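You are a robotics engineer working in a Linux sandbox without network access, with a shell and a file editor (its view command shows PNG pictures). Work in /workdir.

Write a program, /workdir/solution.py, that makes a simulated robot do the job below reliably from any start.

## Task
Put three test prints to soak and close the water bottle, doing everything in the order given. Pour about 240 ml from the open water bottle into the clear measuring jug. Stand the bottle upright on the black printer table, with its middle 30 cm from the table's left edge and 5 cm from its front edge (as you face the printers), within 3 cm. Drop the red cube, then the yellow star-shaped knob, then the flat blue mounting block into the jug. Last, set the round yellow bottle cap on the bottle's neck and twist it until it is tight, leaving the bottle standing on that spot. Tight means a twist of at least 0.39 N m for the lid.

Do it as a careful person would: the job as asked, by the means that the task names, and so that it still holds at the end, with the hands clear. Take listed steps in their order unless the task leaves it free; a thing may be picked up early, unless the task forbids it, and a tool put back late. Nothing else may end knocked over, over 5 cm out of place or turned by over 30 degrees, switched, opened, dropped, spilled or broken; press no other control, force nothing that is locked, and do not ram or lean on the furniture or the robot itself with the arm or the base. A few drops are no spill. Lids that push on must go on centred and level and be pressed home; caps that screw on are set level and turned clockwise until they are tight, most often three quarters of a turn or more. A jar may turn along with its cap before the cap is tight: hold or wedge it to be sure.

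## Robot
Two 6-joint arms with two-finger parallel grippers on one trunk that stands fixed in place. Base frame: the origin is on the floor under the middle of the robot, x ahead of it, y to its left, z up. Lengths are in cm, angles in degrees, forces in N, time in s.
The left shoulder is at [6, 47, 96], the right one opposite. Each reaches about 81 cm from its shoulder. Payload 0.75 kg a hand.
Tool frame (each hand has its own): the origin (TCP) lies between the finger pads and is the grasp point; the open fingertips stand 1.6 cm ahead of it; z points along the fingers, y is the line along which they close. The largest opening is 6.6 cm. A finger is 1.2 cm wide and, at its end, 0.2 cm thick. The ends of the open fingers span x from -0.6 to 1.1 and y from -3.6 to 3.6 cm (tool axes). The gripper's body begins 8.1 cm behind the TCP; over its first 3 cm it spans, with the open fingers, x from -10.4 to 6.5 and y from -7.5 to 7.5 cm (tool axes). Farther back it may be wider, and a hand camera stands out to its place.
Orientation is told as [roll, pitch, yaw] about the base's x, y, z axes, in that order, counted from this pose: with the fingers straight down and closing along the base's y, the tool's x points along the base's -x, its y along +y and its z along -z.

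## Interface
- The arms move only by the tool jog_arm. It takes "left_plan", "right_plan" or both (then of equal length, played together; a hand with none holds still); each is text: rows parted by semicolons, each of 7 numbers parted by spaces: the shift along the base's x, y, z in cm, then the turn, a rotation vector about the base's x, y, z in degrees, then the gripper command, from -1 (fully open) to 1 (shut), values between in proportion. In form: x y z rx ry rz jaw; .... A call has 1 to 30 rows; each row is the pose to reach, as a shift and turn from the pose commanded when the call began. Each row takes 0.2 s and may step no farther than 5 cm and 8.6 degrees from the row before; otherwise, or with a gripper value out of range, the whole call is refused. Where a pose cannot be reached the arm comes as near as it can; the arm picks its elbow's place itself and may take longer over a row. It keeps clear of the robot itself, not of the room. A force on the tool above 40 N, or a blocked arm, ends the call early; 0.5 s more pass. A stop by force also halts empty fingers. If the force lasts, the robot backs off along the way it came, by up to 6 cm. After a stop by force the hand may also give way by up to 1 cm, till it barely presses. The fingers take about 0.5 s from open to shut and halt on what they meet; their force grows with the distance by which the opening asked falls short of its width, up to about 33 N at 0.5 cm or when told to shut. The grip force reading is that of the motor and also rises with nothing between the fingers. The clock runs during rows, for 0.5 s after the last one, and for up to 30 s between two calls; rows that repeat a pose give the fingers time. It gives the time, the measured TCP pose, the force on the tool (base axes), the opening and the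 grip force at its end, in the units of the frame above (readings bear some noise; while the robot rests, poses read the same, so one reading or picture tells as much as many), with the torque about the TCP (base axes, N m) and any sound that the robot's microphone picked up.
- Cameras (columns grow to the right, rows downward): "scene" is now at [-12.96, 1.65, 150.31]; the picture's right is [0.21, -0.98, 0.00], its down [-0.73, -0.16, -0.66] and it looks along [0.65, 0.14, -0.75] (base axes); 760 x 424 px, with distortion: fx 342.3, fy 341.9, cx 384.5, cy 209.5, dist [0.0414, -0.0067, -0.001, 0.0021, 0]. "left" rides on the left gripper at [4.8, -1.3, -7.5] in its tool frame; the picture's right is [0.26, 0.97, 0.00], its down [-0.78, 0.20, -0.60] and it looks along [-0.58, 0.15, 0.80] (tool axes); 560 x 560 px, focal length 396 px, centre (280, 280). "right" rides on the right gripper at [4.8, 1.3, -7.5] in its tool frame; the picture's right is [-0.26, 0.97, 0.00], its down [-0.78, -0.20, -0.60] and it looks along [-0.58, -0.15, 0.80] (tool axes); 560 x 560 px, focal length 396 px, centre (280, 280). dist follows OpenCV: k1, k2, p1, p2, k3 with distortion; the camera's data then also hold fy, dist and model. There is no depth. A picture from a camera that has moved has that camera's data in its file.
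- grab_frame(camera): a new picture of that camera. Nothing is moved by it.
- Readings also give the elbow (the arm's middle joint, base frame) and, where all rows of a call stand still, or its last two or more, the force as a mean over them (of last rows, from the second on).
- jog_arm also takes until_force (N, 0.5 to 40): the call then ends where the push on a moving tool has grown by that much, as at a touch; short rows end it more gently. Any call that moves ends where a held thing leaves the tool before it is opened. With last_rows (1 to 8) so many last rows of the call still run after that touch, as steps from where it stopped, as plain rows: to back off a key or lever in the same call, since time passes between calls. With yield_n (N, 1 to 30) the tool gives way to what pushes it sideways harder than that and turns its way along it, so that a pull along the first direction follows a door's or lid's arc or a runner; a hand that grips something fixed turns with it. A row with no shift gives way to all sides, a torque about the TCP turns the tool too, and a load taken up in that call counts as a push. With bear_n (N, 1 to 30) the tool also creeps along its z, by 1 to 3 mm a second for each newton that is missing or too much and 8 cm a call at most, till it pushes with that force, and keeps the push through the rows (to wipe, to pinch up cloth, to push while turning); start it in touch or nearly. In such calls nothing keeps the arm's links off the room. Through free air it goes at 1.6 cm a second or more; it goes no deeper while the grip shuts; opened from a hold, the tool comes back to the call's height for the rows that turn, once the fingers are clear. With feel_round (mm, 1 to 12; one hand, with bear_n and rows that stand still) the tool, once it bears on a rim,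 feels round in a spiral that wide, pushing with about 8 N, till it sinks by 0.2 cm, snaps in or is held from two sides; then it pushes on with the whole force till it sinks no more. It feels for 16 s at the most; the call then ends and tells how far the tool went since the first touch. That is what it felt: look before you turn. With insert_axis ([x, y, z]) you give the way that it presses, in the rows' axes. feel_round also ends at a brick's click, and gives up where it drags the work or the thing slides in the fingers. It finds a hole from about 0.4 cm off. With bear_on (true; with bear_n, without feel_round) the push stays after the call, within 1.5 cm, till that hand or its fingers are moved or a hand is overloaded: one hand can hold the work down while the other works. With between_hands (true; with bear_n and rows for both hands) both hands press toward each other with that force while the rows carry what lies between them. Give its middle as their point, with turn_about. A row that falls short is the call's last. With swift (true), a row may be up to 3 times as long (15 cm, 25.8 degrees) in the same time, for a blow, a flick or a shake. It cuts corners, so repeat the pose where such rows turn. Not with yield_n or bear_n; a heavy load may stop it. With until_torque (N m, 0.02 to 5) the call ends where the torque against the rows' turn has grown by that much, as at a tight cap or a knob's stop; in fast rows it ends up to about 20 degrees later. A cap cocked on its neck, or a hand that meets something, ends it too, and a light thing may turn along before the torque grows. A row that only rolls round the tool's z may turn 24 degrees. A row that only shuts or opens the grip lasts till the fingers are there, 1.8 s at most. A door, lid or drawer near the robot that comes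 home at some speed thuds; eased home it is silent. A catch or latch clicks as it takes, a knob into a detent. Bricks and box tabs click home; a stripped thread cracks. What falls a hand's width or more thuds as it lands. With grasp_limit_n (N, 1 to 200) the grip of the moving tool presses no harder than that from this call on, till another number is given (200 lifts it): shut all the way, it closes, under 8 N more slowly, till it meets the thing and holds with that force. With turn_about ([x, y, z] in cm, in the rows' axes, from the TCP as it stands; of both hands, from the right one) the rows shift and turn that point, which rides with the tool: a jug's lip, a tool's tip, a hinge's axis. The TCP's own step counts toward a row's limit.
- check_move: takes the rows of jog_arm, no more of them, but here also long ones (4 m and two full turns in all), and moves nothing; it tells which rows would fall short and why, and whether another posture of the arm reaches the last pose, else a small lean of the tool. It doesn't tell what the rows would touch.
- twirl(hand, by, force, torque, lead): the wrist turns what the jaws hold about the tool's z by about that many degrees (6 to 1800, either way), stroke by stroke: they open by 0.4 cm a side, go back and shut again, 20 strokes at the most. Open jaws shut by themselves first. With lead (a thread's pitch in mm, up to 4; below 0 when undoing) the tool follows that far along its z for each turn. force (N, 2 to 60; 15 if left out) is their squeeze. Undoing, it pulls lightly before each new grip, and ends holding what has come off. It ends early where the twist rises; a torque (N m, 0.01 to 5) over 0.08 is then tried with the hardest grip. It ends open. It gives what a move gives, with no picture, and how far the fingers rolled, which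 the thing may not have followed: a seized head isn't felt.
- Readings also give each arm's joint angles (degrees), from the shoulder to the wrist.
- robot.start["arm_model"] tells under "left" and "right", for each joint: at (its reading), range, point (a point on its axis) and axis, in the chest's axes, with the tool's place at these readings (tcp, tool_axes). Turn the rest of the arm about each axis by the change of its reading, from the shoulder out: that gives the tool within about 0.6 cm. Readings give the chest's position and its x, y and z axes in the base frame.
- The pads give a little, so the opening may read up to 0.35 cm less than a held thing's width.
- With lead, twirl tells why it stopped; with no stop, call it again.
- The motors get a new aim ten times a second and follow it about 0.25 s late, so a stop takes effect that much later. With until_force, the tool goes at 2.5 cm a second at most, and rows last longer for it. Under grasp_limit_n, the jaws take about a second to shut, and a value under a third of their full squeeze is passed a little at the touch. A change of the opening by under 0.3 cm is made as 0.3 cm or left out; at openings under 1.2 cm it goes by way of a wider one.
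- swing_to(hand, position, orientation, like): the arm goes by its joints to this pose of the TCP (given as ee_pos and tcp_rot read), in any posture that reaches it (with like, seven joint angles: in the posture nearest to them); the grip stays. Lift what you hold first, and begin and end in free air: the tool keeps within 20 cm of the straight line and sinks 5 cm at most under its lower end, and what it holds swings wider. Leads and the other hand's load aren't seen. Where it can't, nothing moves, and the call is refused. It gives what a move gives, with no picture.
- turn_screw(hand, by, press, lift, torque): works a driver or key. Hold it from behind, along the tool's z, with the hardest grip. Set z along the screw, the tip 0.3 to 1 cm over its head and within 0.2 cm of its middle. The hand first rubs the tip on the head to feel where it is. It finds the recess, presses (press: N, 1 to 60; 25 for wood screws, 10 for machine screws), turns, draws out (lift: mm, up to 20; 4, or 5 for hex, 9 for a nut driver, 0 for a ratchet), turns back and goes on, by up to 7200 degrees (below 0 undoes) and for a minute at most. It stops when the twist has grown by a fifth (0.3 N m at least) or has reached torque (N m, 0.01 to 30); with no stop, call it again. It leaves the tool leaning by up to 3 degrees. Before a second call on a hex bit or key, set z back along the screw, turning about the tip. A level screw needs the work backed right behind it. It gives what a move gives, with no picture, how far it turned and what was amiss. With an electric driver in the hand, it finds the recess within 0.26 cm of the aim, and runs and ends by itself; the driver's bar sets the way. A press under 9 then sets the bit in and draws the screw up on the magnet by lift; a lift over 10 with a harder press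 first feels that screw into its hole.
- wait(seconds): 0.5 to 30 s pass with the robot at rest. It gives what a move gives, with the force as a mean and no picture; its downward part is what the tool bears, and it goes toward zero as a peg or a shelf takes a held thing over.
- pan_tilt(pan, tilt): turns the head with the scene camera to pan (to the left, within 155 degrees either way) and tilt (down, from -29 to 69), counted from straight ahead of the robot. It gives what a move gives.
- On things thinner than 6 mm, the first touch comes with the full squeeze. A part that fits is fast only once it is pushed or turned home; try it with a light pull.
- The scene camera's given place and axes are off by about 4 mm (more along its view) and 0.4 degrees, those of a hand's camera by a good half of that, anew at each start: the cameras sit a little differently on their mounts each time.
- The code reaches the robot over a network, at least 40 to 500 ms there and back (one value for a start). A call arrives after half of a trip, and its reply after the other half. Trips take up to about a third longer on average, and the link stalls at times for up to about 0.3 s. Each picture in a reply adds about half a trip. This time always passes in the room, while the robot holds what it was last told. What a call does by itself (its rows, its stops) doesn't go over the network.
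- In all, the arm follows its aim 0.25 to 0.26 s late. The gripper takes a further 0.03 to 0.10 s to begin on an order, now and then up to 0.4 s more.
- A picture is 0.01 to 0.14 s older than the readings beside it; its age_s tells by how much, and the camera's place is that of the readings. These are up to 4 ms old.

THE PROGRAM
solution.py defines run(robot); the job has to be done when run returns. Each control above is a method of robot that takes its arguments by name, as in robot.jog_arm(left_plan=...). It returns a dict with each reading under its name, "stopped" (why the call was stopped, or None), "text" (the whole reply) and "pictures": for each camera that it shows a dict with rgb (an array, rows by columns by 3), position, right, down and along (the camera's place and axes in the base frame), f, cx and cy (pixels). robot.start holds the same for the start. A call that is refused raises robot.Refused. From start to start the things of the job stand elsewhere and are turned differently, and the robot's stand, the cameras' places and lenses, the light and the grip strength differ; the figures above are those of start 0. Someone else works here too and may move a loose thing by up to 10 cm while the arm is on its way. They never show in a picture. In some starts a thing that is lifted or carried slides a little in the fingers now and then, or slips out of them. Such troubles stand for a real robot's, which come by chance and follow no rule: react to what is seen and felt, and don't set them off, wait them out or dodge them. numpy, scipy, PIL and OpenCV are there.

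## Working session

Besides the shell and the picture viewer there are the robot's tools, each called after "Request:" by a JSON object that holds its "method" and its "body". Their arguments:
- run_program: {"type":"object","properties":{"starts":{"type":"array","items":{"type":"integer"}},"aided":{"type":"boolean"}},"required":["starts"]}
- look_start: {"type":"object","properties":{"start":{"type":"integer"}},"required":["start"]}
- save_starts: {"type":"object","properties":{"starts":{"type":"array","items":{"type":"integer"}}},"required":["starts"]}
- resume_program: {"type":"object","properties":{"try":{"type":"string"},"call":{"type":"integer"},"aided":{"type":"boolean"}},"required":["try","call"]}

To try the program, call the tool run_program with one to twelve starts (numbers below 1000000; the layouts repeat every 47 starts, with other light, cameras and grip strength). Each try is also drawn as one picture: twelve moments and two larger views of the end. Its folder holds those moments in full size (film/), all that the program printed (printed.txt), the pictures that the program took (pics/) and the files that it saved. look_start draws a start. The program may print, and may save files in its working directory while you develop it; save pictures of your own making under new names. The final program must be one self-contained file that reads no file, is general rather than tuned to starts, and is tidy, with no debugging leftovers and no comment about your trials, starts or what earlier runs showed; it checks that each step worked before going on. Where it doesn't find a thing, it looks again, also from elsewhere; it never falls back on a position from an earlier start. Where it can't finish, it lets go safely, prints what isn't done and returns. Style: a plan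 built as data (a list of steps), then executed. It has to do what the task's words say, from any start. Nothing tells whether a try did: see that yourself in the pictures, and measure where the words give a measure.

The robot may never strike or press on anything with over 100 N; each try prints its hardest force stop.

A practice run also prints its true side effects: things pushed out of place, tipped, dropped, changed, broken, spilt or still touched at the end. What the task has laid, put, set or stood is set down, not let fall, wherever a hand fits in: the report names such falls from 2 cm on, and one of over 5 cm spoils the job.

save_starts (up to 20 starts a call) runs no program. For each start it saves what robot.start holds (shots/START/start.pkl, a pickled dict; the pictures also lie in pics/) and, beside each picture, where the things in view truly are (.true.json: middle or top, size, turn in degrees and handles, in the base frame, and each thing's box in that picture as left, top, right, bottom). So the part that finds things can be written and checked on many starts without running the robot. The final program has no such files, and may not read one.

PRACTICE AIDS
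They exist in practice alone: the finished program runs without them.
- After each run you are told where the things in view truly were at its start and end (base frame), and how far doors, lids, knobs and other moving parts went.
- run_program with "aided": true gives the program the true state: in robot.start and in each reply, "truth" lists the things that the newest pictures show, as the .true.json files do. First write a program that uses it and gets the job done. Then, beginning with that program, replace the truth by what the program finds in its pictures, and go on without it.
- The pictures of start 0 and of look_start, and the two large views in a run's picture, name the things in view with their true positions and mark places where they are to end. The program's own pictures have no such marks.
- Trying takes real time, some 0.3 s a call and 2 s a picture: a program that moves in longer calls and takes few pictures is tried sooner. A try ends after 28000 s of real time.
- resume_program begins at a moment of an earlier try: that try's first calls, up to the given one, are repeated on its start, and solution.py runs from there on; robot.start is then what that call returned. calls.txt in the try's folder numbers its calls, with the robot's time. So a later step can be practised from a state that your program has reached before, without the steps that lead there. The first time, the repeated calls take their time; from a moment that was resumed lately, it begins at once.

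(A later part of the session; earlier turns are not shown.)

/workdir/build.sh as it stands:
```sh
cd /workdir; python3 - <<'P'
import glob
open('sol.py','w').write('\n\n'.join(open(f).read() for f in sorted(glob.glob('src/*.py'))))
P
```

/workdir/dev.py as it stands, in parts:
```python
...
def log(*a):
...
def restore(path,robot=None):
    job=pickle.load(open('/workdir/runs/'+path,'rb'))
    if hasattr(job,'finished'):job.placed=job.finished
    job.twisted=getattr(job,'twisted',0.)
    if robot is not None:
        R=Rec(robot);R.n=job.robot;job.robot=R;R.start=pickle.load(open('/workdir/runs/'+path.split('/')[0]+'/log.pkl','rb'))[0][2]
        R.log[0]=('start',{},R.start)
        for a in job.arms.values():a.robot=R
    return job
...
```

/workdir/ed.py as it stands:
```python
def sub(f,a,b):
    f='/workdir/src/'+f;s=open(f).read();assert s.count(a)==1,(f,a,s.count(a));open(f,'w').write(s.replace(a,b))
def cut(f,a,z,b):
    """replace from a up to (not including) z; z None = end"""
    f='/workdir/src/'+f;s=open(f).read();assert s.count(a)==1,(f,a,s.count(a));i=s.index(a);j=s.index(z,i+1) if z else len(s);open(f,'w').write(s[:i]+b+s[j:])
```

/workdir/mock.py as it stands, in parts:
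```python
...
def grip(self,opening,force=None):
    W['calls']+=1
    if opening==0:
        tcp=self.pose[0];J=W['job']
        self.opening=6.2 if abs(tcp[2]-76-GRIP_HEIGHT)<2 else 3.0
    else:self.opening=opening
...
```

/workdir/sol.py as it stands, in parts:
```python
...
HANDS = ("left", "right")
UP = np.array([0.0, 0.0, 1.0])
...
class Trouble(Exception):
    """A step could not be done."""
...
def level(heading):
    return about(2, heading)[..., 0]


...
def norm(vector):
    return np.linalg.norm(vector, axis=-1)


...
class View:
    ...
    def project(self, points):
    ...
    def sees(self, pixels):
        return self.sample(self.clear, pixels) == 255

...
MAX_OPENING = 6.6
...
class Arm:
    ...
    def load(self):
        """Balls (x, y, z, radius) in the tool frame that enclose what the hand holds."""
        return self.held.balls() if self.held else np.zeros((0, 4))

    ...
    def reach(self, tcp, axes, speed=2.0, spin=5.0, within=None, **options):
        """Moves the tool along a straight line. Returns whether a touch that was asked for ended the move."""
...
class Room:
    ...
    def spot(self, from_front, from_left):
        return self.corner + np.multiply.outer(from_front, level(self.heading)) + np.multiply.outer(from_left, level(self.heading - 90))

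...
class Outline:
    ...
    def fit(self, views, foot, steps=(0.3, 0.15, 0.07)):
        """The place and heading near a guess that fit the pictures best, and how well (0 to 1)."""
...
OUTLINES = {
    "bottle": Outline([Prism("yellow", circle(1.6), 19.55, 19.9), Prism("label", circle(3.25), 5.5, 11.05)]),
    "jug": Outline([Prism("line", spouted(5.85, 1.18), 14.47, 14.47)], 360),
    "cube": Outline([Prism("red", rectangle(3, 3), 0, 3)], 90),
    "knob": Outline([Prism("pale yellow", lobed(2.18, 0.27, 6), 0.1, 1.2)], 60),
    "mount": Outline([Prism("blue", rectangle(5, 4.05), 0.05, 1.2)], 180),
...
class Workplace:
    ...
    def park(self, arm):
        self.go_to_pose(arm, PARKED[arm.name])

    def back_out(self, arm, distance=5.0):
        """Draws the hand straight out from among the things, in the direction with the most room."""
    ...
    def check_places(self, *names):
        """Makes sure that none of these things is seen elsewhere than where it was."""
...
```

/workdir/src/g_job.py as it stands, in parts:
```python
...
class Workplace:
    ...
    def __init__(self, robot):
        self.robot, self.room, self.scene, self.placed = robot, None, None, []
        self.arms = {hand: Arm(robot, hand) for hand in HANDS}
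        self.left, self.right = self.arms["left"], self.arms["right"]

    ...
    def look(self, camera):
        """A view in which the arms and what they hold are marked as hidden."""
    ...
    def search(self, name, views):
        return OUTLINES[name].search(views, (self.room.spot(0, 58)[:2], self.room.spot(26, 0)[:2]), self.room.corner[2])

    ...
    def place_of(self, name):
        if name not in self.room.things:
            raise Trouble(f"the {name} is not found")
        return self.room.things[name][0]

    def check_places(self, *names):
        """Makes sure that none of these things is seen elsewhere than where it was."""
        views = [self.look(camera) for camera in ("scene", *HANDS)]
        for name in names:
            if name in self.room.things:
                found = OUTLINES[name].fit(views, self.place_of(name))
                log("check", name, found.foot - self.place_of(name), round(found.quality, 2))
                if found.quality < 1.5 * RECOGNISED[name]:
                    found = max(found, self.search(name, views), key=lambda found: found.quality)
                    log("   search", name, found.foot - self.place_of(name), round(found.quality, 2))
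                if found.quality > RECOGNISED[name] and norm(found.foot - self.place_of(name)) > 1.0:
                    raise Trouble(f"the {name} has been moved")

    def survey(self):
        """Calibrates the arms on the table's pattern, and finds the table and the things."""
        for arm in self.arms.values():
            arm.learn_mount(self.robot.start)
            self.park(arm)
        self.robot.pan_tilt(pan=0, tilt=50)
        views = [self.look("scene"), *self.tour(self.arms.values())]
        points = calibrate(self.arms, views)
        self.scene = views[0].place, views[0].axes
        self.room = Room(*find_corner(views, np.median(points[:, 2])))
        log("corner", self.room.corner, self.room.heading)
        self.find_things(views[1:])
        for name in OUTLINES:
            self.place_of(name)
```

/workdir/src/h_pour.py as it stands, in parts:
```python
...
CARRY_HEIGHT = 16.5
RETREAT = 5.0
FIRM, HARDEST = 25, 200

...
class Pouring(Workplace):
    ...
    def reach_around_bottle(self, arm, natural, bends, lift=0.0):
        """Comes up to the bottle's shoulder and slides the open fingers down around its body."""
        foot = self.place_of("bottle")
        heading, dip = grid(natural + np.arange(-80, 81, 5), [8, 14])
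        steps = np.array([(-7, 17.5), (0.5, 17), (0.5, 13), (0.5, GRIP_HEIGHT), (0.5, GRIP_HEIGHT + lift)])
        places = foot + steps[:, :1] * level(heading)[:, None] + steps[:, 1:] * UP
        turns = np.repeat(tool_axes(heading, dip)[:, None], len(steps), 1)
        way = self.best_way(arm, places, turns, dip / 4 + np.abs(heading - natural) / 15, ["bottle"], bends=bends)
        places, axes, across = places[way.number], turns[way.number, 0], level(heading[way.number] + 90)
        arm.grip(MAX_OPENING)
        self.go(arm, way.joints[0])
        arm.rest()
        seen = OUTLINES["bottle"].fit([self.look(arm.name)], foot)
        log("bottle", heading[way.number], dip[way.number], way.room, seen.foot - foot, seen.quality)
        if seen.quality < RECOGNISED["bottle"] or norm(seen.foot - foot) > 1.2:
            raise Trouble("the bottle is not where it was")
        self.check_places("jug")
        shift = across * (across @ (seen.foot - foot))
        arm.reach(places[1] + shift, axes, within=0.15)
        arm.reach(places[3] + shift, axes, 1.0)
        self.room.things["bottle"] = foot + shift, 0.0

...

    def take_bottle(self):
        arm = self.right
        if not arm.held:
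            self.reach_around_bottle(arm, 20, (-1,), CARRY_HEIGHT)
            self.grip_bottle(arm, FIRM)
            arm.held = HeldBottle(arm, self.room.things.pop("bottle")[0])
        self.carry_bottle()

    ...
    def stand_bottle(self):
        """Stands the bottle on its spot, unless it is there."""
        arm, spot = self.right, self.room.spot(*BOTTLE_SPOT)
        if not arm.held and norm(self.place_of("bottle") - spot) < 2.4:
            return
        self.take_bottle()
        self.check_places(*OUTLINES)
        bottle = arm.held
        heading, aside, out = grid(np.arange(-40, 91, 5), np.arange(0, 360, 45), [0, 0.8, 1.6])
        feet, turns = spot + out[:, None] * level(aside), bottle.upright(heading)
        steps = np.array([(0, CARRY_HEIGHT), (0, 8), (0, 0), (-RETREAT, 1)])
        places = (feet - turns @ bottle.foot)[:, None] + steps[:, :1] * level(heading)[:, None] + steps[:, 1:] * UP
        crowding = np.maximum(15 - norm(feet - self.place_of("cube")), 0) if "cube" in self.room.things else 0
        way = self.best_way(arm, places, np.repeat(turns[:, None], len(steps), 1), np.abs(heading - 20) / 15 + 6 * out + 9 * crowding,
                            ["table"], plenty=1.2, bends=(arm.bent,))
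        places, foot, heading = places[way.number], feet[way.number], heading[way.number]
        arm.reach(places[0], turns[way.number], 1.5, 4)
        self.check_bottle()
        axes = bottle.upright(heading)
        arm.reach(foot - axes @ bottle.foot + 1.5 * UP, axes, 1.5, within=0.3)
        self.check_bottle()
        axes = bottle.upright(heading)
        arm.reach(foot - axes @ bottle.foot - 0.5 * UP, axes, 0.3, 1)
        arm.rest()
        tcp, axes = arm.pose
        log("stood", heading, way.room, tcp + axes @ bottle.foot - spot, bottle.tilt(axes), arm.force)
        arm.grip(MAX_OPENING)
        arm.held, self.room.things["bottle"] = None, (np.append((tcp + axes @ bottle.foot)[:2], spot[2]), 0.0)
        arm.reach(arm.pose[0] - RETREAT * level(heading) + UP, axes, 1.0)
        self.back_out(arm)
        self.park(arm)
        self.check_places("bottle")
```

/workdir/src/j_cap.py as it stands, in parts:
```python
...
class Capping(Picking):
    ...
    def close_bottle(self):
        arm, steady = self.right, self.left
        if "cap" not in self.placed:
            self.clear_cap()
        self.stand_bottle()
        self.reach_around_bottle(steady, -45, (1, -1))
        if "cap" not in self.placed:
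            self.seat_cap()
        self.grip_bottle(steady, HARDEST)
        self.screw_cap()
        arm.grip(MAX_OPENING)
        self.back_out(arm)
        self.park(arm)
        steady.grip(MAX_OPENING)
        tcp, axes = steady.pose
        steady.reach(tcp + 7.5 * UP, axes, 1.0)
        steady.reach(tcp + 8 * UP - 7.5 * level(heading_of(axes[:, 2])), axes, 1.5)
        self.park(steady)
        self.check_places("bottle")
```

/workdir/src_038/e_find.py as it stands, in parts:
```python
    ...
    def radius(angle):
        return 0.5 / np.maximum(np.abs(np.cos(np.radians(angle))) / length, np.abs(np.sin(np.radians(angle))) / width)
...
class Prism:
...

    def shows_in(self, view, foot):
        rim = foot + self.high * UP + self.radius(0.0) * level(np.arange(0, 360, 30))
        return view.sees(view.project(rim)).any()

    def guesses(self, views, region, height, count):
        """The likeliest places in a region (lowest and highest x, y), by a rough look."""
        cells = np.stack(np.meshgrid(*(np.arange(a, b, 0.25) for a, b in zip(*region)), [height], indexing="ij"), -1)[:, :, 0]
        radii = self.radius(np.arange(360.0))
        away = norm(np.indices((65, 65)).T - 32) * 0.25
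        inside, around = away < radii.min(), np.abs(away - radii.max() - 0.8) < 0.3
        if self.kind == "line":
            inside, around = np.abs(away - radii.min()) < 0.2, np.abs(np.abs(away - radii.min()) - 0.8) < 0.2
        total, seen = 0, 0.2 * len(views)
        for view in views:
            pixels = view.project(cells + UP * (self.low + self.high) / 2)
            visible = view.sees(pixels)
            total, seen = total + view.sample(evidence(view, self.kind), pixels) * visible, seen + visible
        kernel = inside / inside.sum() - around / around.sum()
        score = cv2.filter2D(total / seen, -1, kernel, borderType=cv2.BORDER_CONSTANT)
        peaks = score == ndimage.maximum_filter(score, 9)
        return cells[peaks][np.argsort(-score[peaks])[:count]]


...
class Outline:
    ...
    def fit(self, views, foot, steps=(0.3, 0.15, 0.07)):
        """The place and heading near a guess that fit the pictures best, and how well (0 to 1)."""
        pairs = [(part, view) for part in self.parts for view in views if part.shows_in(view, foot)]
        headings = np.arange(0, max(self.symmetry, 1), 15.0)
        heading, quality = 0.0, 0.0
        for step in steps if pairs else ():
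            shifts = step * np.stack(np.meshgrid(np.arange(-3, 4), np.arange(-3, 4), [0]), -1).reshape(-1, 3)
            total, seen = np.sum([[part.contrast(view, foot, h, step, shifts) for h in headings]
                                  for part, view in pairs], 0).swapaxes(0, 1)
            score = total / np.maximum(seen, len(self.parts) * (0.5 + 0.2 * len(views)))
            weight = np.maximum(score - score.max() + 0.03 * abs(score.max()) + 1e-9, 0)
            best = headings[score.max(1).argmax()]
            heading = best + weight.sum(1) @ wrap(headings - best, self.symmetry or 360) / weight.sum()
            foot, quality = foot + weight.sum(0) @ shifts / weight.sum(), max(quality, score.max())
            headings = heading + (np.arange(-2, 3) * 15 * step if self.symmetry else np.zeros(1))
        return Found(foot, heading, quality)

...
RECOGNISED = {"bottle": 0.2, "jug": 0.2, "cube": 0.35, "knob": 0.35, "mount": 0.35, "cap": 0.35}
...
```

```bash
cd /workdir; export OMP_NUM_THREADS=1 OPENBLAS_NUM_THREADS=1; python3 - <<'P'
from ed import *
cut('h_pour.py','        steps = np.array([(0, CARRY_HEIGHT), (0, 8)','        crowding','''        places = (feet - turns @ bottle.foot)[:, None] + np.array([CARRY_HEIGHT, 8, 0])[:, None] * UP
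''')
sub('h_pour.py','np.repeat(turns[:, None], len(steps), 1), np.abs(heading - 20) / 15 + 6 * out','np.repeat(turns[:, None], 3, 1), np.abs(heading - 20) / 15 + 6 * out')
sub('h_pour.py','RETREAT = 5.0\n','')
cut('h_pour.py','''        arm.grip(MAX_OPENING)
        arm.held, self.room.things["bottle"]''',None,'''        arm.held, self.room.things["bottle"] = None, (np.append((tcp + axes @ bottle.foot)[:2], spot[2]), 0.0)
        self.leave_bottle(arm)
''')
sub('h_pour.py','''    def take_bottle(self):''','''    def leave_bottle(self, arm):
        """Opens the fingers and slides them up to the neck before they draw back."""
        arm.grip(MAX_OPENING)
        tcp, axes = arm.pose
        arm.reach(tcp + 8 * UP, axes, 1.0)
        self.back_out(arm, 7)
        self.park(arm)
        self.check_places("bottle")

    def take_bottle(self):''')
cut('j_cap.py','        steady.grip(MAX_OPENING)',None,'        self.leave_bottle(steady)\n')
P
sh build.sh; python3 mock.py '[10,31,32,57,78,79,104,125,126]' v | grep -o '^[0-9]* .*sw [0-9]*\|stood[^|]*\|!.*' | paste - -
cat > e31.py <<'P'
# per-view quality of the fits at the moments of the checks
from dev import *
import sys
run=sys.argv[1];name=sys.argv[2]
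V=pickle.load(open(f'runs/{run}/V.pkl','rb'))
import glob
st=sorted(glob.glob(f'runs/{run}/state*.pkl'),key=lambda f:int(f.split('state')[1][:-4]))[0]
J=restore(st[5:]);foot=J.room.things[name][0]
for i,v in enumerate(V):
    if v.name=='scene' and i+2<len(V) and [w.name for w in V[i+1:i+3]]==['left','right'] and V[i+2].n==v.n+2:
        vs=V[i:i+3];out=[]
        for w in vs:
            f=OUTLINES[name].fit([w],foot);out.append(f'{w.name[0]} {f.quality:.2f} ({norm(f.foot-foot):.1f})')
        f=OUTLINES[name].fit(vs,foot)
        wrong=[OUTLINES[name].fit(vs,foot+r*level(h)) for r in(2.5,5,9) for h in(0,90,180,270)]
        print(v.n,out,f'all {f.quality:.2f}','wrong',np.array([w.quality for w in wrong]))
P
python3 e31.py 026_start6 jug;python3 e31.py 038_start41 jug; python3 e31.py 038_start17 jug
```

```text
10 [25. 15.] ok cpu 5 calls 130 sw 4	stood 80 1.2 [ 0. -1.6 -0.5] 
31 [25. 15.] ok cpu 5 calls 130 sw 4	stood 80 1.2 [-0. -1.6 -0.5] 
32 [25. 15.] ok cpu 7 calls 128 sw 4	stood 90 1.7 [ 0. 0. -0.5] 
57 [25. 15.] ok cpu 5 calls 129 sw 4	stood 80 1.2 [-0. -1.6 -0.5] 
78 [25. 15.] ok cpu 5 calls 129 sw 4	stood 85 1.2 [-0. -1.6 -0.5] 
79 [25. 15.] ok cpu 6 calls 129 sw 4	stood 90 1.7 [ 0. 0. -0.5] 
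104 [25. 15.] ok cpu 5 calls 129 sw 4	stood 80 1.2 [-0. -1.6 -0.5] 
125 [25. 15.] ok cpu 5 calls 128 sw 2	stood 80 1.2 [ 0. -1.6 -0.5] 
126 [25. 15.] ok cpu 7 calls 130 sw 4	stood 90 1.7 [-0. -0. -0.5] 
87 ['s 0.55 (0.0)', 'l 0.25 (0.3)', 'r 0.00 (0.0)'] all 0.40 wrong [0.08 0.13 0.08 0.07 0.09 0.06 0.11 0.1  0.1  0.11 0.12 0.09]
100 ['s 0.54 (0.0)', 'l 0.11 (0.5)', 'r 0.00 (0.0)'] all 0.36 wrong [0.09 0.13 0.11 0.07 0.09 0.08 0.11 0.08 0.07 0.11 0.12 0.07]
104 ['s 0.53 (0.0)', 'l 0.16 (1.0)', 'r 0.00 (0.0)'] all 0.35 wrong [0.06 0.14 0.08 0.08 0.08 0.06 0.1  0.1  0.08 0.12 0.12 0.05]
111 ['s 0.53 (0.1)', 'l 0.11 (1.2)', 'r 0.00 (0.0)'] all 0.34 wrong [0.1  0.15 0.16 0.1  0.04 0.07 0.14 0.11 0.07 0.13 0.15 0.05]
142 ['s 0.49 (0.0)', 'l 0.50 (0.1)', 'r 0.00 (0.0)'] all 0.57 wrong [0.11 0.13 0.12 0.13 0.1  0.08 0.1  0.13 0.06 0.09 0.13 0.04]
158 ['s 0.48 (0.0)', 'l 0.49 (0.1)', 'r 0.00 (0.0)'] all 0.56 wrong [0.14 0.13 0.12 0.11 0.11 0.08 0.1  0.13 0.07 0.11 0.11 0.12]
238 ['s 0.48 (0.0)', 'l 0.31 (0.0)', 'r 0.00 (0.0)'] all 0.55 wrong [0.13 0.18 0.11 0.14 0.09 0.09 0.09 0.09 0.11 0.13 0.12 0.13]
247 ['s 0.51 (0.0)', 'l 0.00 (0.0)', 'r 0.00 (0.0)'] all 0.46 wrong [0.11 0.18 0.11 0.1  0.09 0.1  0.12 0.08 0.09 0.12 0.14 0.11]
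263 ['s 0.52 (0.1)', 'l 0.00 (0.0)', 'r 0.67 (0.0)'] all 0.64 wrong [0.15 0.14 0.24 0.13 0.1  0.11 0.1  0.1  0.08 0.13 0.13 0.08]
272 ['s 0.51 (0.0)', 'l 0.00 (0.0)', 'r 0.00 (0.0)'] all 0.47 wrong [0.11 0.18 0.14 0.11 0.11 0.09 0.12 0.11 0.07 0.14 0.12 0.12]
287 ['s 0.50 (0.1)', 'l 0.00 (0.0)', 'r 0.27 (0.2)'] all 0.42 wrong [0.12 0.16 0.18 0.11 0.09 0.09 0.11 0.09 0.08 0.15 0.13 0.1 ]
296 ['s 0.52 (0.0)', 'l 0.00 (0.0)', 'r 0.00 (0.0)'] all 0.48 wrong [0.09 0.15 0.12 0.11 0.11 0.1  0.14 0.1  0.07 0.1  0.17 0.12]
303 ['s 0.52 (0.0)', 'l 0.00 (0.0)', 'r 0.00 (0.0)'] all 0.47 wrong [0.09 0.13 0.11 0.11 0.1  0.11 0.11 0.1  0.08 0.14 0.1  0.1 ]
343 ['s 0.52 (0.0)', 'l 0.47 (0.1)', 'r 0.00 (0.0)'] all 0.58 wrong [0.09 0.14 0.12 0.11 0.08 0.07 0.12 0.14 0.08 0.13 0.17 0.12]
150 ['s 0.34 (0.0)', 'l 0.23 (0.2)', 'r 0.18 (1.4)'] all 0.26 wrong [0.05 0.09 0.19 0.11 0.08 0.07 0.09 0.09 0.09 0.07 0.13 0.1 ]
223 ['s 0.35 (0.0)', 'l 0.19 (0.5)', 'r 0.21 (1.4)'] all 0.28 wrong [0.06 0.08 0.19 0.12 0.05 0.09 0.09 0.12 0.08 0.06 0.13 0.1 ]
296 ['s 0.34 (0.1)', 'l 0.23 (0.2)', 'r 0.22 (1.3)'] all 0.27 wrong [0.09 0.08 0.15 0.12 0.08 0.06 0.13 0.09 0.08 0.07 0.12 0.09]
369 ['s 0.33 (0.1)', 'l 0.22 (0.1)', 'r 0.22 (1.0)'] all 0.30 wrong [0.1  0.1  0.13 0.1  0.05 0.07 0.08 0.1  0.09 0.06 0.12 0.1 ]
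87 ['s 0.32 (0.1)', 'l 0.18 (0.2)', 'r 0.16 (0.5)'] all 0.24 wrong [0.06 0.07 0.06 0.16 0.09 0.11 0.14 0.08 0.05 0.08 0.16 0.1 ]
```

```bash
cd /workdir; export OMP_NUM_THREADS=1 OPENBLAS_NUM_THREADS=1; cat > e32.py <<'P'
from dev import *
import glob
rng=np.random.default_rng(0)
for d in sorted(glob.glob('runs/0*')):
    try:
        V=pickle.load(open(d+'/V.pkl','rb'))
        st=sorted(glob.glob(d+'/state*.pkl'),key=lambda f:int(f.split('state')[1][:-4]))[0]
        if int(st.split('state')[1][:-4])>62 or V[0].name!='scene':continue
        J=restore(st[5:])
    except Exception as e:continue
    v=V[0];v.place,v.axes=J.scene;out=[]
    for n,(foot,h) in J.room.things.items():
        f=OUTLINES[n].fit([v],foot)
        W=[(OUTLINES[n].fit([v],p),p) for p in [foot+rng.uniform(2,10)*level(rng.uniform(0,360)) for _ in range(12)]]
        w=max([x.quality for x,p in W if norm(x.foot-p)<1]+[0])
        out.append(f'{n} {f.quality:.2f}({norm(f.foot-foot):.1f}) w{w:.2f}')
    print(d[5:],*out)
P
python3 e32.py
```

```text
026_start6 bottle 0.38(0.7) w0.05 jug 0.54(0.0) w0.19 cube 0.83(0.1) w0.25 knob 0.59(0.1) w0.00 mount 0.82(0.1) w0.00 cap 0.66(0.2) w0.29
038_start17 bottle 0.26(0.9) w0.01 jug 0.31(0.1) w0.14 cube 0.77(0.3) w0.03 knob 0.51(0.5) w0.00 mount 0.63(0.1) w0.00 cap 0.65(0.1) w0.00
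038_start41 bottle 0.29(0.5) w0.06 jug 0.33(0.1) w0.15 cube 0.70(0.2) w0.03 knob 0.53(0.4) w0.00 mount 0.73(0.2) w0.00 cap 0.60(0.3) w0.29
```

```bash
cd /workdir; export OMP_NUM_THREADS=1 OPENBLAS_NUM_THREADS=1; python3 - <<'P'
from ed import *
cut('e_find.py','    def shows_in','    def guesses','''    def share_seen(self, view, foot):
        rim = foot + self.high * UP + self.radius(0.0) * level(np.arange(0, 360, 30))
        return view.sees(view.project(rim)).mean()

''')
sub('e_find.py','if part.shows_in(view, foot)]','if part.share_seen(view, foot)]')
cut('g_job.py','    def check_places','    def survey','''    def check_places(self, *names):
        """Makes sure that these things are where they were. One that is merely not recognised is doubted only once."""
        views = [self.look(camera) for camera in ("scene", *HANDS)]
        for name in names:
            outline, foot = OUTLINES[name], self.place_of(name)
            fits = [outline.fit([view], foot) for view in views if outline.parts[0].share_seen(view, foot) > 0.7]
            log("check", name, [np.array([norm(fit.foot - foot), fit.quality]) for fit in fits])
            if any(fit.quality > RECOGNISED[name] and norm(fit.foot - foot) < 1.4 for fit in fits):
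                continue
            found = self.search(name, views)
            log("   search", name, found.foot - foot, found.quality)
            elsewhere = found.quality > 1.5 * RECOGNISED[name] and norm(found.foot - foot) > 1.4
            if (elsewhere or fits) and not any(norm(foot - place) < 0.7 and kind >= elsewhere for place, kind in self.doubts):
                self.doubts.append((foot, elsewhere))
                raise Trouble(f"the {name} is not seen where it was")

''')
sub('g_job.py','self.robot, self.room, self.scene, self.placed = robot, None, None, []','self.robot, self.room, self.scene = robot, None, None\n        self.placed, self.doubts = [], []')
sub('h_pour.py','self.check_places(*OUTLINES)','self.check_places(*self.room.things)')
P
sed -i "s/    job.twisted=getattr(job,'twisted',0.)/    job.twisted=getattr(job,'twisted',0.);job.doubts=getattr(job,'doubts',[])/" dev.py; sh build.sh; grep -n "check_places" src/*
```

```text
src/g_job.py:135:    def check_places(self, *names):
src/h_pour.py:37:        self.check_places("jug")
src/h_pour.py:55:        self.check_places("bottle")
src/h_pour.py:124:        self.check_places("jug")
src/h_pour.py:132:        self.check_places("jug")
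src/h_pour.py:139:        self.check_places("jug")
src/h_pour.py:154:        self.check_places(*self.room.things)
src/i_pick.py:135:        self.check_places("jug")
```

```bash
cd /workdir; python3 - <<'P'
from ed import *
sub('h_pour.py','''        self.park(arm)
        self.check_places("bottle")
''','''        self.park(arm)
''')
sub('h_pour.py','''        if not arm.held and norm(self.place_of("bottle") - spot) < 2.4:
            return
''','''        if not arm.held and norm(self.place_of("bottle") - spot) < 2.4:
            return self.check_places("bottle")
''')
sub('h_pour.py','''spot[2]), 0.0)
        self.leave_bottle(arm)
''','''spot[2]), 0.0)
        self.leave_bottle(arm)
        self.check_places("bottle")
''')
P
sh build.sh; python3 mock.py '[0,17]' v | cut -c1-100
```

```text
0 [30. 20.] ok cpu 10 calls 129 sw 2 pick cap right [ 2.3 26.7 57.7 0. 1.8 0. 0. ] | down 19.0 45 | 
17 [35. 25.] ok cpu 5 calls 126 sw 2 pick cap right [ 1.1 66.5 85.2 0. 1.8 0. 0. ] | down 17.5 45 | 
```

Request:
{"method": "run_program", "body": {"starts": [41,17,33,37], "aided": true}}

```text
start 41: the program ran to its end; ended at 518 s after 291 calls; force stops 0; side effects: none; picture: runs/039_start41/film.png
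truly, at the start (base frame, cm): water bottle middle [42.9, -3.1, 86.6], turned 179.0 degrees; measuring jug middle [34.6, 9.3, 83.2], turned -95.0 degrees; printer table top [40.0, -2.0, 76.0], turned -90.0 degrees; printed cube middle [35.1, -1.6, 77.5], turned -16.0 degrees; printed knob middle [44.0, -16.0, 77.3], turned -90.0 degrees; printed mount middle [44.0, -23.0, 77.0], turned -90.0 degrees; lid middle [33.0, -9.0, 76.6], turned -90.0 degrees; belt tension knob middle [48.7, -4.0, 81.6], turned to 150.0 degrees (shut 0.0, open 180.0); printed bracket middle [35.1, -23.8, 77.0], turned 2.0 degrees; blue mount brass insert middle [44.0, -23.0, 78.3], slid to -0.0 (shut 0.0, open 0.6); data cable middle [51.8, -2.8, 78.5]; printed fan cover middle [39.3, -31.3, 77.3], turned -85.0 degrees; filament scrap middle [47.7, -24.1, 76.2], turned -70.0 degrees; filament scrap middle [52.8, -7.0, 76.3], turned -20.0 degrees; motor cable middle [62.9, 10.1, 82.9]
truly, at the end (base frame, cm): water bottle middle [34.6, -16.2, 86.6], turned 141.0 degrees; measuring jug middle [34.6, 9.3, 83.2], turned -95.0 degrees; printer table top [40.0, -2.0, 76.0], turned -90.0 degrees; printed cube middle [37.1, 9.7, 80.3], turned -63.0 degrees; printed knob middle [33.0, 8.8, 79.4], turned -107.0 degrees; printed mount middle [34.2, 13.4, 79.5], turned -170.0 degrees; lid middle [34.6, -16.2, 97.0], turned -159.0 degrees; large printer print key middle [32.9, -51.0, 81.1], slid to -0.0 (shut 0.0, open 0.2); large printer heat key middle [32.9, -53.3, 81.1], slid to -0.0 (shut 0.0, open 0.2); large printer park key middle [32.9, -55.5, 81.1], slid to -0.0 (shut 0.0, open 0.2); printed fan cover middle [39.3, -31.3, 77.3], turned -85.0 degrees; printed bracket middle [35.1,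 -23.8, 77.0], turned 2.0 degrees
truly, parts that move: belt tension knob turns from 0 (shut) to 180 (open) degrees: 150 at the start, 150 to 150 on the way, 150 at the end; blue mount brass insert slides from 0 (shut) to 6 (open) mm: -0 at the start, -0 to -0 on the way, 0 at the end; near spool dryer lid turns from 0 (shut) to 98 (open) degrees: -0 at the start, -0 to -0 on the way, -0 at the end; large printer print key slides from 0 (shut) to 2 (open) mm: -0 at the start, -0 to -0 on the way, -0 at the end; small printer park key slides from 0 (shut) to 2 (open) mm: -0 at the start, -0 to -0 on the way, -0 at the end; small printer heat key slides from 0 (shut) to 2 (open) mm: -0 at the start, -0 to -0 on the way, -0 at the end; small printer print key slides from 0 (shut) to 2 (open) mm: -0 at the start, -0 to -0 on the way, -0 at the end; small printer head slides from -220 (shut) to 0 (open) mm: -0 at the start, -0 to -0 on the way, -0 at the end

start 17: the program ran to its end; ended at 726 s after 377 calls; force stops 0; side effects: none; picture: runs/039_start17/film.png
truly, at the start (base frame, cm): water bottle middle [48.9, 8.4, 86.6], turned 165.0 degrees; measuring jug middle [42.4, 19.2, 83.2], turned 12.0 degrees; printer table top [45.0, 8.0, 76.0], turned -90.0 degrees; printed cube middle [37.8, 9.6, 77.5], turned -29.0 degrees; printed knob middle [49.0, -6.0, 77.3], turned -90.0 degrees; printed mount middle [49.0, -13.0, 77.0], turned -90.0 degrees; printed bracket middle [40.1, -13.8, 77.0], turned 2.0 degrees; lid middle [38.0, 1.0, 76.6], turned -90.0 degrees; blue mount brass insert middle [49.0, -13.0, 78.3], slid to -0.0 (shut 0.0, open 0.6); printed fan cover middle [44.3, -21.3, 77.3], turned -85.0 degrees; data cable middle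 [56.8, 7.2, 78.5]; filament scrap middle [52.7, -14.1, 76.2], turned -70.0 degrees
truly, at the end (base frame, cm): water bottle middle [38.4, -4.4, 86.6], turned 110.0 degrees; measuring jug middle [42.4, 19.2, 83.2], turned 12.0 degrees; printer table top [45.0, 8.0, 76.0], turned -90.0 degrees; printed cube middle [38.3, 17.9, 80.3], turned 18.0 degrees; printed knob middle [42.5, 16.7, 80.5], turned -148.0 degrees; printed mount middle [41.3, 21.1, 79.0], turned 180.0 degrees; large printer print key middle [37.9, -41.0, 81.1], slid to -0.0 (shut 0.0, open 0.2); large printer heat key middle [37.9, -43.3, 81.1], slid to -0.0 (shut 0.0, open 0.2); large printer park key middle [37.9, -45.5, 81.1], slid to -0.0 (shut 0.0, open 0.2); lid middle [38.4, -4.4, 97.0], turned 106.0 degrees
truly, parts that move: blue mount brass insert slides from 0 (shut) to 6 (open) mm: -0 at the start, -0 to -0 on the way, 0 at the end; large printer print key slides from 0 (shut) to 2 (open) mm: -0 at the start, -0 to -0 on the way, -0 at the end; small printer print key slides from 0 (shut) to 2 (open) mm: -0 at the start, -0 to -0 on the way, -0 at the end; belt tension knob turns from 0 (shut) to 180 (open) degrees: 150 at the start, 150 to 150 on the way, 150 at the end; camera light button slides from 0 (shut) to 2 (open) mm: -0 at the start, -0 to -0 on the way, -0 at the end; small printer park key slides from 0 (shut) to 2 (open) mm: -0 at the start, -0 to -0 on the way, -0 at the end; small printer heat key slides from 0 (shut) to 2 (open) mm: -0 at the start, -0 to -0 on the way, -0 at the end; small printer bed slides from 0 (shut) to 190 (open) mm: 0 at the start, 0 to 0 on the way, 0 at the end

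start 33: the program ran to its end; ended at 519 s after 301 calls; force stops 0; side effects: none; picture: runs/039_start33/film.png
truly, at the start (base frame, cm): water bottle middle [43.5, -2.3, 86.6], turned 158.0 degrees; measuring jug middle [36.0, 10.9, 83.2], turned -108.0 degrees; printer table top [40.0, 3.0, 76.0], turned -90.0 degrees; printed cube middle [43.7, 5.6, 77.5], turned -2.0 degrees; printed knob middle [44.0, -11.0, 77.3], turned -90.0 degrees; printed mount middle [44.0, -18.0, 77.0], turned -90.0 degrees; printed bracket middle [35.1, -18.8, 77.0], turned 2.0 degrees; blue mount brass insert middle [44.0, -18.0, 78.3], slid to -0.0 (shut 0.0, open 0.6); lid middle [33.0, -4.0, 76.6], turned -90.0 degrees; printed fan cover middle [39.3, -26.3, 77.3], turned -85.0 degrees; belt tension knob middle [48.7, 1.0, 81.6], turned to 150.0 degrees (shut 0.0, open 180.0); filament scrap middle [47.7, -19.1, 76.2], turned -70.0 degrees; small printer print key middle [57.5, -19.7, 79.6], slid to -0.0 (shut 0.0, open 0.2); small printer heat key middle [57.4, -21.8, 79.6], slid to -0.0 (shut 0.0, open 0.2); data cable middle [51.8, 2.2, 78.5]; small printer park key middle [57.3, -23.9, 79.6], slid to -0.0 (shut 0.0, open 0.2)
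truly, at the end (base frame, cm): water bottle middle [35.2, -10.0, 86.6], turned 90.0 degrees; measuring jug middle [35.9, 10.9, 83.2], turned -108.0 degrees; printer table top [40.0, 3.0, 76.0], turned -90.0 degrees; printed cube middle [39.2, 13.5, 80.3], turned -83.0 degrees; printed knob middle [34.9, 14.5, 79.4], turned -15.0 degrees; printed mount middle [36.0, 9.9, 79.5], turned -9.0 degrees; lid middle [35.2, -10.0, 97.0], turned 102.0 degrees; large printer print key middle [32.9, -46.0, 81.1], slid to -0.0 (shut 0.0, open 0.2); large printer heat key middle [32.9, -48.3, 81.1], slid to -0.0 (shut 0.0, open 0.2); large printer park key middle [32.9, -50.5, 81.1], slid to -0.0 (shut 0.0, open 0.2); printed fan cover middle [39.3, -26.3, 77.3], turned -85.0 degrees; printed bracket middle [35.1, -18.8, 77.0], turned 2.0 degrees
truly, parts that move: blue mount brass insert slides from 0 (shut) to 6 (open) mm: -0 at the start, -0 to -0 on the way, 0 at the end; belt tension knob turns from 0 (shut) to 180 (open) degrees: 150 at the start, 150 to 150 on the way, 150 at the end; small printer print key slides from 0 (shut) to 2 (open) mm: -0 at the start, -0 to -0 on the way, -0 at the end; small printer heat key slides from 0 (shut) to 2 (open) mm: -0 at the start, -0 to -0 on the way, -0 at the end; small printer park key slides from 0 (shut) to 2 (open) mm: -0 at the start, -0 to -0 on the way, -0 at the end; large printer print key slides from 0 (shut) to 2 (open) mm: -0 at the start, -0 to -0 on the way, -0 at the end; camera light button slides from 0 (shut) to 2 (open) mm: -0 at the start, -0 to -0 on the way, -0 at the end; small printer head slides from -220 (shut) to 0 (open) mm: -0 at the start, -0 to -0 on the way, -0 at the end

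start 37: the program ran to its end; ended at 499 s after 293 calls; force stops 0; side effects: none; picture: runs/039_start37/film.png
truly, at the start (base frame, cm): water bottle middle [44.0, -2.8, 86.6], turned -2.0 degrees; measuring jug middle [35.8, 13.4, 83.2], turned 93.0 degrees; printer table top [40.0, 3.0, 76.0], turned -90.0 degrees; printed cube middle [36.3, 3.8, 77.5], turned -80.0 degrees; printed knob middle [44.0, -11.0, 77.3], turned -90.0 degrees; printed mount middle [44.0, -18.0, 77.0], turned -90.0 degrees; printed bracket middle [35.1, -18.8, 77.0], turned 2.0 degrees; blue mount brass insert middle [44.0, -18.0, 78.3], slid to -0.0 (shut 0.0, open 0.6); printed fan cover middle [39.3, -26.3, 77.3], turned -85.0 degrees; lid middle [33.0, -4.0, 76.6], turned -90.0 degrees; belt tension knob middle [48.7, 1.0, 81.6], turned to 150.0 degrees (shut 0.0, open 180.0); filament scrap middle [47.7, -19.1, 76.2], turned -70.0 degrees; small printer print key middle [57.5, -19.7, 79.6], slid to -0.0 (shut 0.0, open 0.2); data cable middle [51.8, 2.2, 78.5]; small printer heat key middle [57.4, -21.8, 79.6], slid to -0.0 (shut 0.0, open 0.2); small printer park key middle [57.3, -23.9, 79.6], slid to -0.0 (shut 0.0, open 0.2)
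truly, at the end (base frame, cm): water bottle middle [35.8, -10.6, 86.6], turned 15.0 degrees; measuring jug middle [35.8, 13.4, 83.2], turned 93.0 degrees; printer table top [40.0, 3.0, 76.0], turned -90.0 degrees; printed cube middle [36.0, 8.8, 80.3], turned 11.0 degrees; printed knob middle [38.3, 12.7, 79.4], turned 69.0 degrees; printed mount middle [33.9, 12.9, 79.3], turned -95.0 degrees; lid middle [35.8, -10.6, 97.0], turned -164.0 degrees; large printer print key middle [32.9, -46.0, 81.1], slid to -0.0 (shut 0.0, open 0.2); large printer heat key middle [32.9, -48.3, 81.1], slid to -0.0 (shut 0.0, open 0.2); large printer park key middle [32.9, -50.5, 81.1], slid to -0.0 (shut 0.0, open 0.2); printed fan cover middle [39.3, -26.3, 77.3], turned -85.0 degrees; printed bracket middle [35.1, -18.8, 77.0], turned 2.0 degrees
truly, parts that move: blue mount brass insert slides from 0 (shut) to 6 (open) mm: -0 at the start, -0 to -0 on the way, 0 at the end; belt tension knob turns from 0 (shut) to 180 (open) degrees: 150 at the start, 150 to 150 on the way, 150 at the end; small printer print key slides from 0 (shut) to 2 (open) mm: -0 at the start, -0 to -0 on the way, -0 at the end; small printer heat key slides from 0 (shut) to 2 (open) mm: -0 at the start, -0 to -0 on the way, -0 at the end; small printer park key slides from 0 (shut) to 2 (open) mm: -0 at the start, -0 to -0 on the way, -0 at the end; large printer print key slides from 0 (shut) to 2 (open) mm: -0 at the start, -0 to -0 on the way, -0 at the end; camera light button slides from 0 (shut) to 2 (open) mm: -0 at the start, -0 to -0 on the way, -0 at the end; small printer bed slides from 0 (shut) to 190 (open) mm: 0 at the start, 0 to 0 on the way, 0 at the end
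```

```bash
cd /workdir; for s in 41 17; do echo "#### $s"; grep -v "found\|support\|opening\|cap in hand" runs/039_start$s/o.txt | cut -c1-170; done
```

```text
#### 41
57 corner [30. 15.7 75.95] 0.00
== done find the table and the things state 57 t 99.60
61 pick cap right [0.73 -15.08 90. 0. 1.8 0. 0. ] [0.07 0. 0. ] 0 0.97
65 at [0.08 -0.04 0.05] [-0.1 2.6 5.2]
73 down 17.50 45 [0.05 0.08 0.04] [-7.3 -3.6 8.8]
76 lies [0.07 0.23 0. ] 0.91
== done make room around the bottle's spot state 77 t 149.30
85 bottle 50 8 1.98 [-0.38 -0.45 0. ] 0.42
88 check jug ([0.08 0.36])
96 slid [-0.01 -0.01 0. 0.08 -0.31 -0.04] 156 216
99 check jug ([0.1 0.34])
99 pour 10 20.10 0.99
103 check jug ([0.13 0.34] [0.61 0.19])
105 slid [-0.01 0.01 0.01 -0.18 -0.29 -0.16] 69 116
110 check jug ()
110 search jug [19.21 -36.46 0. ] 0.20
114 slid [-0.01 0. 0. 0.07 -0.24 -0.07] 71 124
115 tilt [80. 80.52 0. 240. ] [] [0.36 -1.06 20.95]
118 slid [-0.01 0.01 0. 0.08 -0.26 -0.19] 77 124
119 tilt [84.52 84.9 61.38 178.62] [315.3] [0.26 -0.99 19.98]
122 slid [-0.01 0. -0. 0.2 -0.27 -0.18] 73 120
123 tilt [88.9 88.65 139.31 100.69] [315.3 306.43] [0.17 -1.01 19.12]
126 slid [0.01 0. -0.01 0.2 -0.13 -0.05] 73 115
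127 tilt [92.4 92.41 217.66 22.34] [315.3 306.43 304.12] [0.09 -0.98 18.44]
130 slid [0.01 0. -0.01 0.18 -0.13 -0.05] 76 109
131 tilt [93.62 93.88 239.07 0.93] [315.3 306.43 304.12 298.31] [0.01 -1.08 18.08]
134 poured 239.07 242.97
== done pour the water into the jug state 135 t 250.30
138 slid [0.02 0. -0.01 0.23 -0.15 -0.03] 70 123
141 check jug ([0.06 0.34])
141 check cube ([0.18 0.74])
141 check knob ()
141 search knob [10.93 -16.13 0. ] 0.26
141 check mount ()
141 search mount [11.2 -12.02 0. ] 0.08
141 check cap ()
141 search cap [8.09 -1.9 0. ] 0.29
143 slid [-0. 0.01 -0. 0.13 -0.34 -0.09] 54 100
146 slid [-0.02 -0.01 -0. 0.53 -0.49 -0.08] 53 102
148 stood 15 1.12 [0.21 -1.6 -0.02] 0.72 [-2.5 -8.9 11.3]
157 check bottle ([0.62 0.3 ])
== done stand the bottle on its spot state 157 t 279.20
161 pick cube right [13.33 73.92 72.23 8.08 1.8 -0.35 -0.09] [0. 0.04 0. ] 1 0.99
165 at [-0.12 0.04 -0.05] [1.4 0.4 4.4]
168 drop 75 60 13.00 0.00 1.64
172 check jug ([0.09 0.37])
179 floats cube [0.17 0.23] 0.29
== done drop the red cube into the jug state 179 t 323.40
183 pick knob right [6.97 -44.61 99.15 0. 1.8 0. 0. ] [0. 0. 0.] 0 0.98
189 at [0.07 -0.05 0.11] [5.2 2.8 6.2]
192 drop 30 60 13.00 0.00 1.73
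196 check jug ()
196 search jug [0. 0.07 0. ] 0.54
203 floats knob [0. 0.21] 0.29
== done drop the yellow knob into the jug state 203 t 364.60
207 pick mount right [1.81 -90. 94.19 -1.39 1.8 -0.01 0. ] [0. 0.05 0. ] 0 0.99
212 at [0.05 0.08 -0.16] [-4.6 -3.8 4.3]
215 drop 270 130 14.50 0.00 1.49
220 check jug ()
220 search jug [-0.07 0.12 0. ] 0.43
227 floats mount [0.19 0. ] 0.21
== done drop the blue mounting block into the jug state 227 t 406.50
230 check bottle ([0.62 0.35])
234 bottle -45 14 3.33 [-0.44 0.46 0. ] 0.43
237 check jug ([0.08 0.35])
244 pick cap right [0.71 20. 90. 0. 1.8 0. 0. ] [0.02 -0.07 0. ] 0 0.94
248 at [0.02 -0. -0.02] [3.6 2.5 5.4]
257 top [-0.23 0.3 0. ] 0.54
263 hook [-0.03 -0.07 -0.36] ([0. -0.2 10.9] 28 1 101.00 141.00)
264 hook [0.17 -0.11 -0.02] ([0.4 0.3 10.8] 29 1 107.00 141.00)
265 hook [0.1 0.34 0.22] ([0.2 0.3 10.7] 30 1 108.00 141.00)
272 top [-0.06 -0.04 0. ] 0.94
276 gripped [0.09 0.06 -0. ] 3.00 ([0. 0.1 10.6] 1 1 100.00 141.00)
STOP 278 jog_arm stopped in row 18 (right hand): the torque grew by the amount asked; the commanded pose is now the measured one
278 twisted 254.92 True -0.44 3.00 ([0. -0.1 10.3] 1 0 -154.00 141.00)
279 twisted 255.56 False 0.48 3.00 ([0. -0.1 10.3] 0 1 -155.00 141.00)
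280 twisted 259.05 False 0.56 3.00 ([0. 0. 10.3] 1 1 -158.00 141.00)
281 twisted 262.73 False 0.69 2.97 ([0.1 -0.1 10.3] 1 1 -160.00 141.00)
== done screw the cap on tight state 288 t 517.30
291 check bottle ([0.33 0.43])
== done leave the bottle on its spot state 291 t 517.30
all steps are done
#### 17
57 corner [35. 25.1 75.99] 0.00
== done find the table and the things state 57 t 107.20
61 pick cap right [1.11 64.04 85.69 0. 1.8 0. 0. ] [0.15 0. 0. ] 0 0.96
66 at [0.07 -0.1 -0.12] [-6.8 -11.9 4.7]
74 down 17.50 45 [0.12 0.06 -0. ] [-18.3 -9.6 8.5]
77 lies [-0.05 0.09 0. ] 0.96
== done make room around the bottle's spot state 78 t 160.90
86 bottle 40 8 1.75 [-0.36 -0.21 0. ] 0.43
89 check jug ([0.07 0.33])
97 slid [-0.03 -0. -0.02 -0.03 -1.14 0.14] 201 263
100 check jug ([0.1 0.31])
100 pour 20 19.30 0.82
104 check jug ([0.08 0.3 ] [0.12 0.13])
106 slid [-0.02 0.01 -0.02 -0.21 -1.02 0.04] 65 112
111 check jug ()
111 search jug [-0.22 -0.15 0. ] 0.22
115 slid [-0.03 0.02 -0.02 -0.42 -1.2 0.02] 72 116
116 tilt [80. 79.89 0. 240. ] [] [0.28 -0.94 19.92]
119 slid [-0.02 0.02 -0.02 -0.48 -1.16 0.04] 78 123
120 tilt [83.89 84.23 72.37 167.63] [341.96] [0.09 -0.88 18.91]
123 slid [-0.02 0. -0.02 -0.14 -1.11 0.07] 79 117
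124 tilt [88.23 88.43 171.52 68.48] [341.96 343.74] [-0.06 -0.88 18.02]
127 slid [0. 0.01 -0.02 -0.26 -0.9 0.07] 73 111
128 tilt [90.88 90.64 219.6 20.4 ] [341.96 343.74 342.23] [-0.1 -0.87 17.56]
131 slid [-0. 0. -0.03 -0.18 -0.93 0.07] 69 100
132 tilt [91.61 91.57 231.26 8.74] [341.96 343.74 342.23 334.21] [-0.15 -0.83 17.44]
135 slid [-0.01 0.01 -0.02 -0.25 -0.97 0.05] 74 111
136 tilt [91.99 91.88 235.16 4.84] [341.96 343.74 342.23 334.21 331.75] [-0.17 -0.85 17.34]
139 poured 235.16 235.16
== done pour the water into the jug state 140 t 277.40
143 slid [-0. 0. -0.03 -0.2 -0.93 0.07] 69 111
146 check jug ([0.05 0.33] [0.02 0.78])
146 check cube ([0.27 0.81])
146 check knob ()
146 search knob [5.97 27.23 0. ] 0.14
146 check mount ()
146 search mount [-0.37 2.05 0. ] 0.01
146 check cap ()
146 search cap [-9.92 36.58 0. ] 0.18
148 slid [-0.02 0.01 -0.02 -0.25 -1.19 0.04] 68 119
151 slid [-0.01 0. -0.02 -0.24 -1.03 0.09] 75 122
153 stood 20 3.10 [0.15 0.16 -0. ] 0.47 [-5.1 -12.1 9.1]
162 check bottle ([0.41 0.3 ])
== done stand the bottle on its spot state 162 t 309.60
166 pick cube left [3.6 -119.21 117.29 3.04 1.8 0. -0.13] [-0.08 0.09 0. ] 1 1.00
170 at [0.04 -0.09 0.17] [-6. 8.6 4.2]
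173 drop 270 100 11.50 0.00 1.34
178 check jug ([0.03 0.35])
185 floats cube [0.21 0.18] 0.28
== done drop the red cube into the jug state 185 t 355.00
189 pick knob right [2.57 90.21 56.02 0. 1.8 0. 0. ] [0.07 0.04 0. ] 0 0.92
193 at [-0.04 0.1 0.02] [-1.2 -1.5 5.1]
196 drop 75 30 14.50 0.00 1.31
200 check jug ([0.1 0.38])
207 floats knob [0. 0.08] 0.17
== done drop the yellow knob into the jug state 207 t 400.10
211 pick mount right [2.54 90. 88.27 4.49 1.8 0. 0.01] [0. 0.04 0. ] 0 1.00
216 at [-0.07 -0.09 -0.09] [-4.5 -3.4 4.1]
219 drop 75 30 16.00 0.00 1.40
223 check jug ()
223 search jug [-0.03 -0. 0. ] 0.53
230 floats mount [0. 0.08] 0.16
== done drop the blue mounting block into the jug state 230 t 442.50
233 check bottle ([0.39 0.3 ])
237 bottle -35 8 3.48 [-0.42 0.12 0. ] 0.50
240 check jug ([0.07 0.33])
249 pick cap right [0.87 10. 90. 0. 1.8 0. 0. ] [0.06 0.03 0. ] 0 0.94
255 at [-0.04 0.01 -0. ] [-21.7 -11.2 2.4]
264 top [0.07 0.13 0. ] 0.55
270 hook [-0.2 -0.18 -0.12] ([-0.3 -0.1 11.1] 27 0 50.00 144.00)
271 hook [0.02 0.18 -0. ] ([0.8 0.7 10.6] 6 6 51.00 141.00)
272 hook [0.24 0.15 0.24] ([0.7 0.5 10.6] 5 5 52.00 141.00)
trouble: the right arm cannot go straight to [40. -5. 101.]
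MOVED 282 jog_arm water bottle (39.20 -5.00 86.60) (38.20 -4.30 86.60) 0
338 check bottle ([0.49 0.41])
342 bottle -35 8 3.23 [-0.36 0.21 0. ] 0.44
345 check jug ([0.07 0.34])
355 top [0.23 0.15 0. ] 0.96
360 gripped [0.03 -0.08 0.09] 3.05 ([0. 0.1 10.7] 0 0 20.00 110.00)
STOP 362 jog_arm stopped in row 21 (right hand): the torque grew by the amount asked; the commanded pose is now the measured one
362 twisted 271.83 True -0.48 3.05 ([0. -0.1 10.4] 1 1 109.00 110.00)
363 twisted 272.44 False 0.32 3.05 ([-0.1 -0.1 10.4] 1 1 108.00 110.00)
364 twisted 275.74 False 0.53 3.05 ([-0.1 -0.1 10.4] 0 0 107.00 110.00)
365 twisted 280.05 False 0.42 3.02 ([-0.1 0. 10.4] 0 0 107.00 110.00)
366 twisted 283.96 False 0.54 3.00 ([-0.1 0. 10.4] 0 0 106.00 110.00)
367 twisted 287.43 False 0.62 2.97 ([0. 0. 10.4] 0 0 105.00 110.00)
== done screw the cap on tight state 374 t 725.00
377 check bottle ([0.52 0.42])
== done leave the bottle on its spot state 377 t 725.00
all steps are done
```

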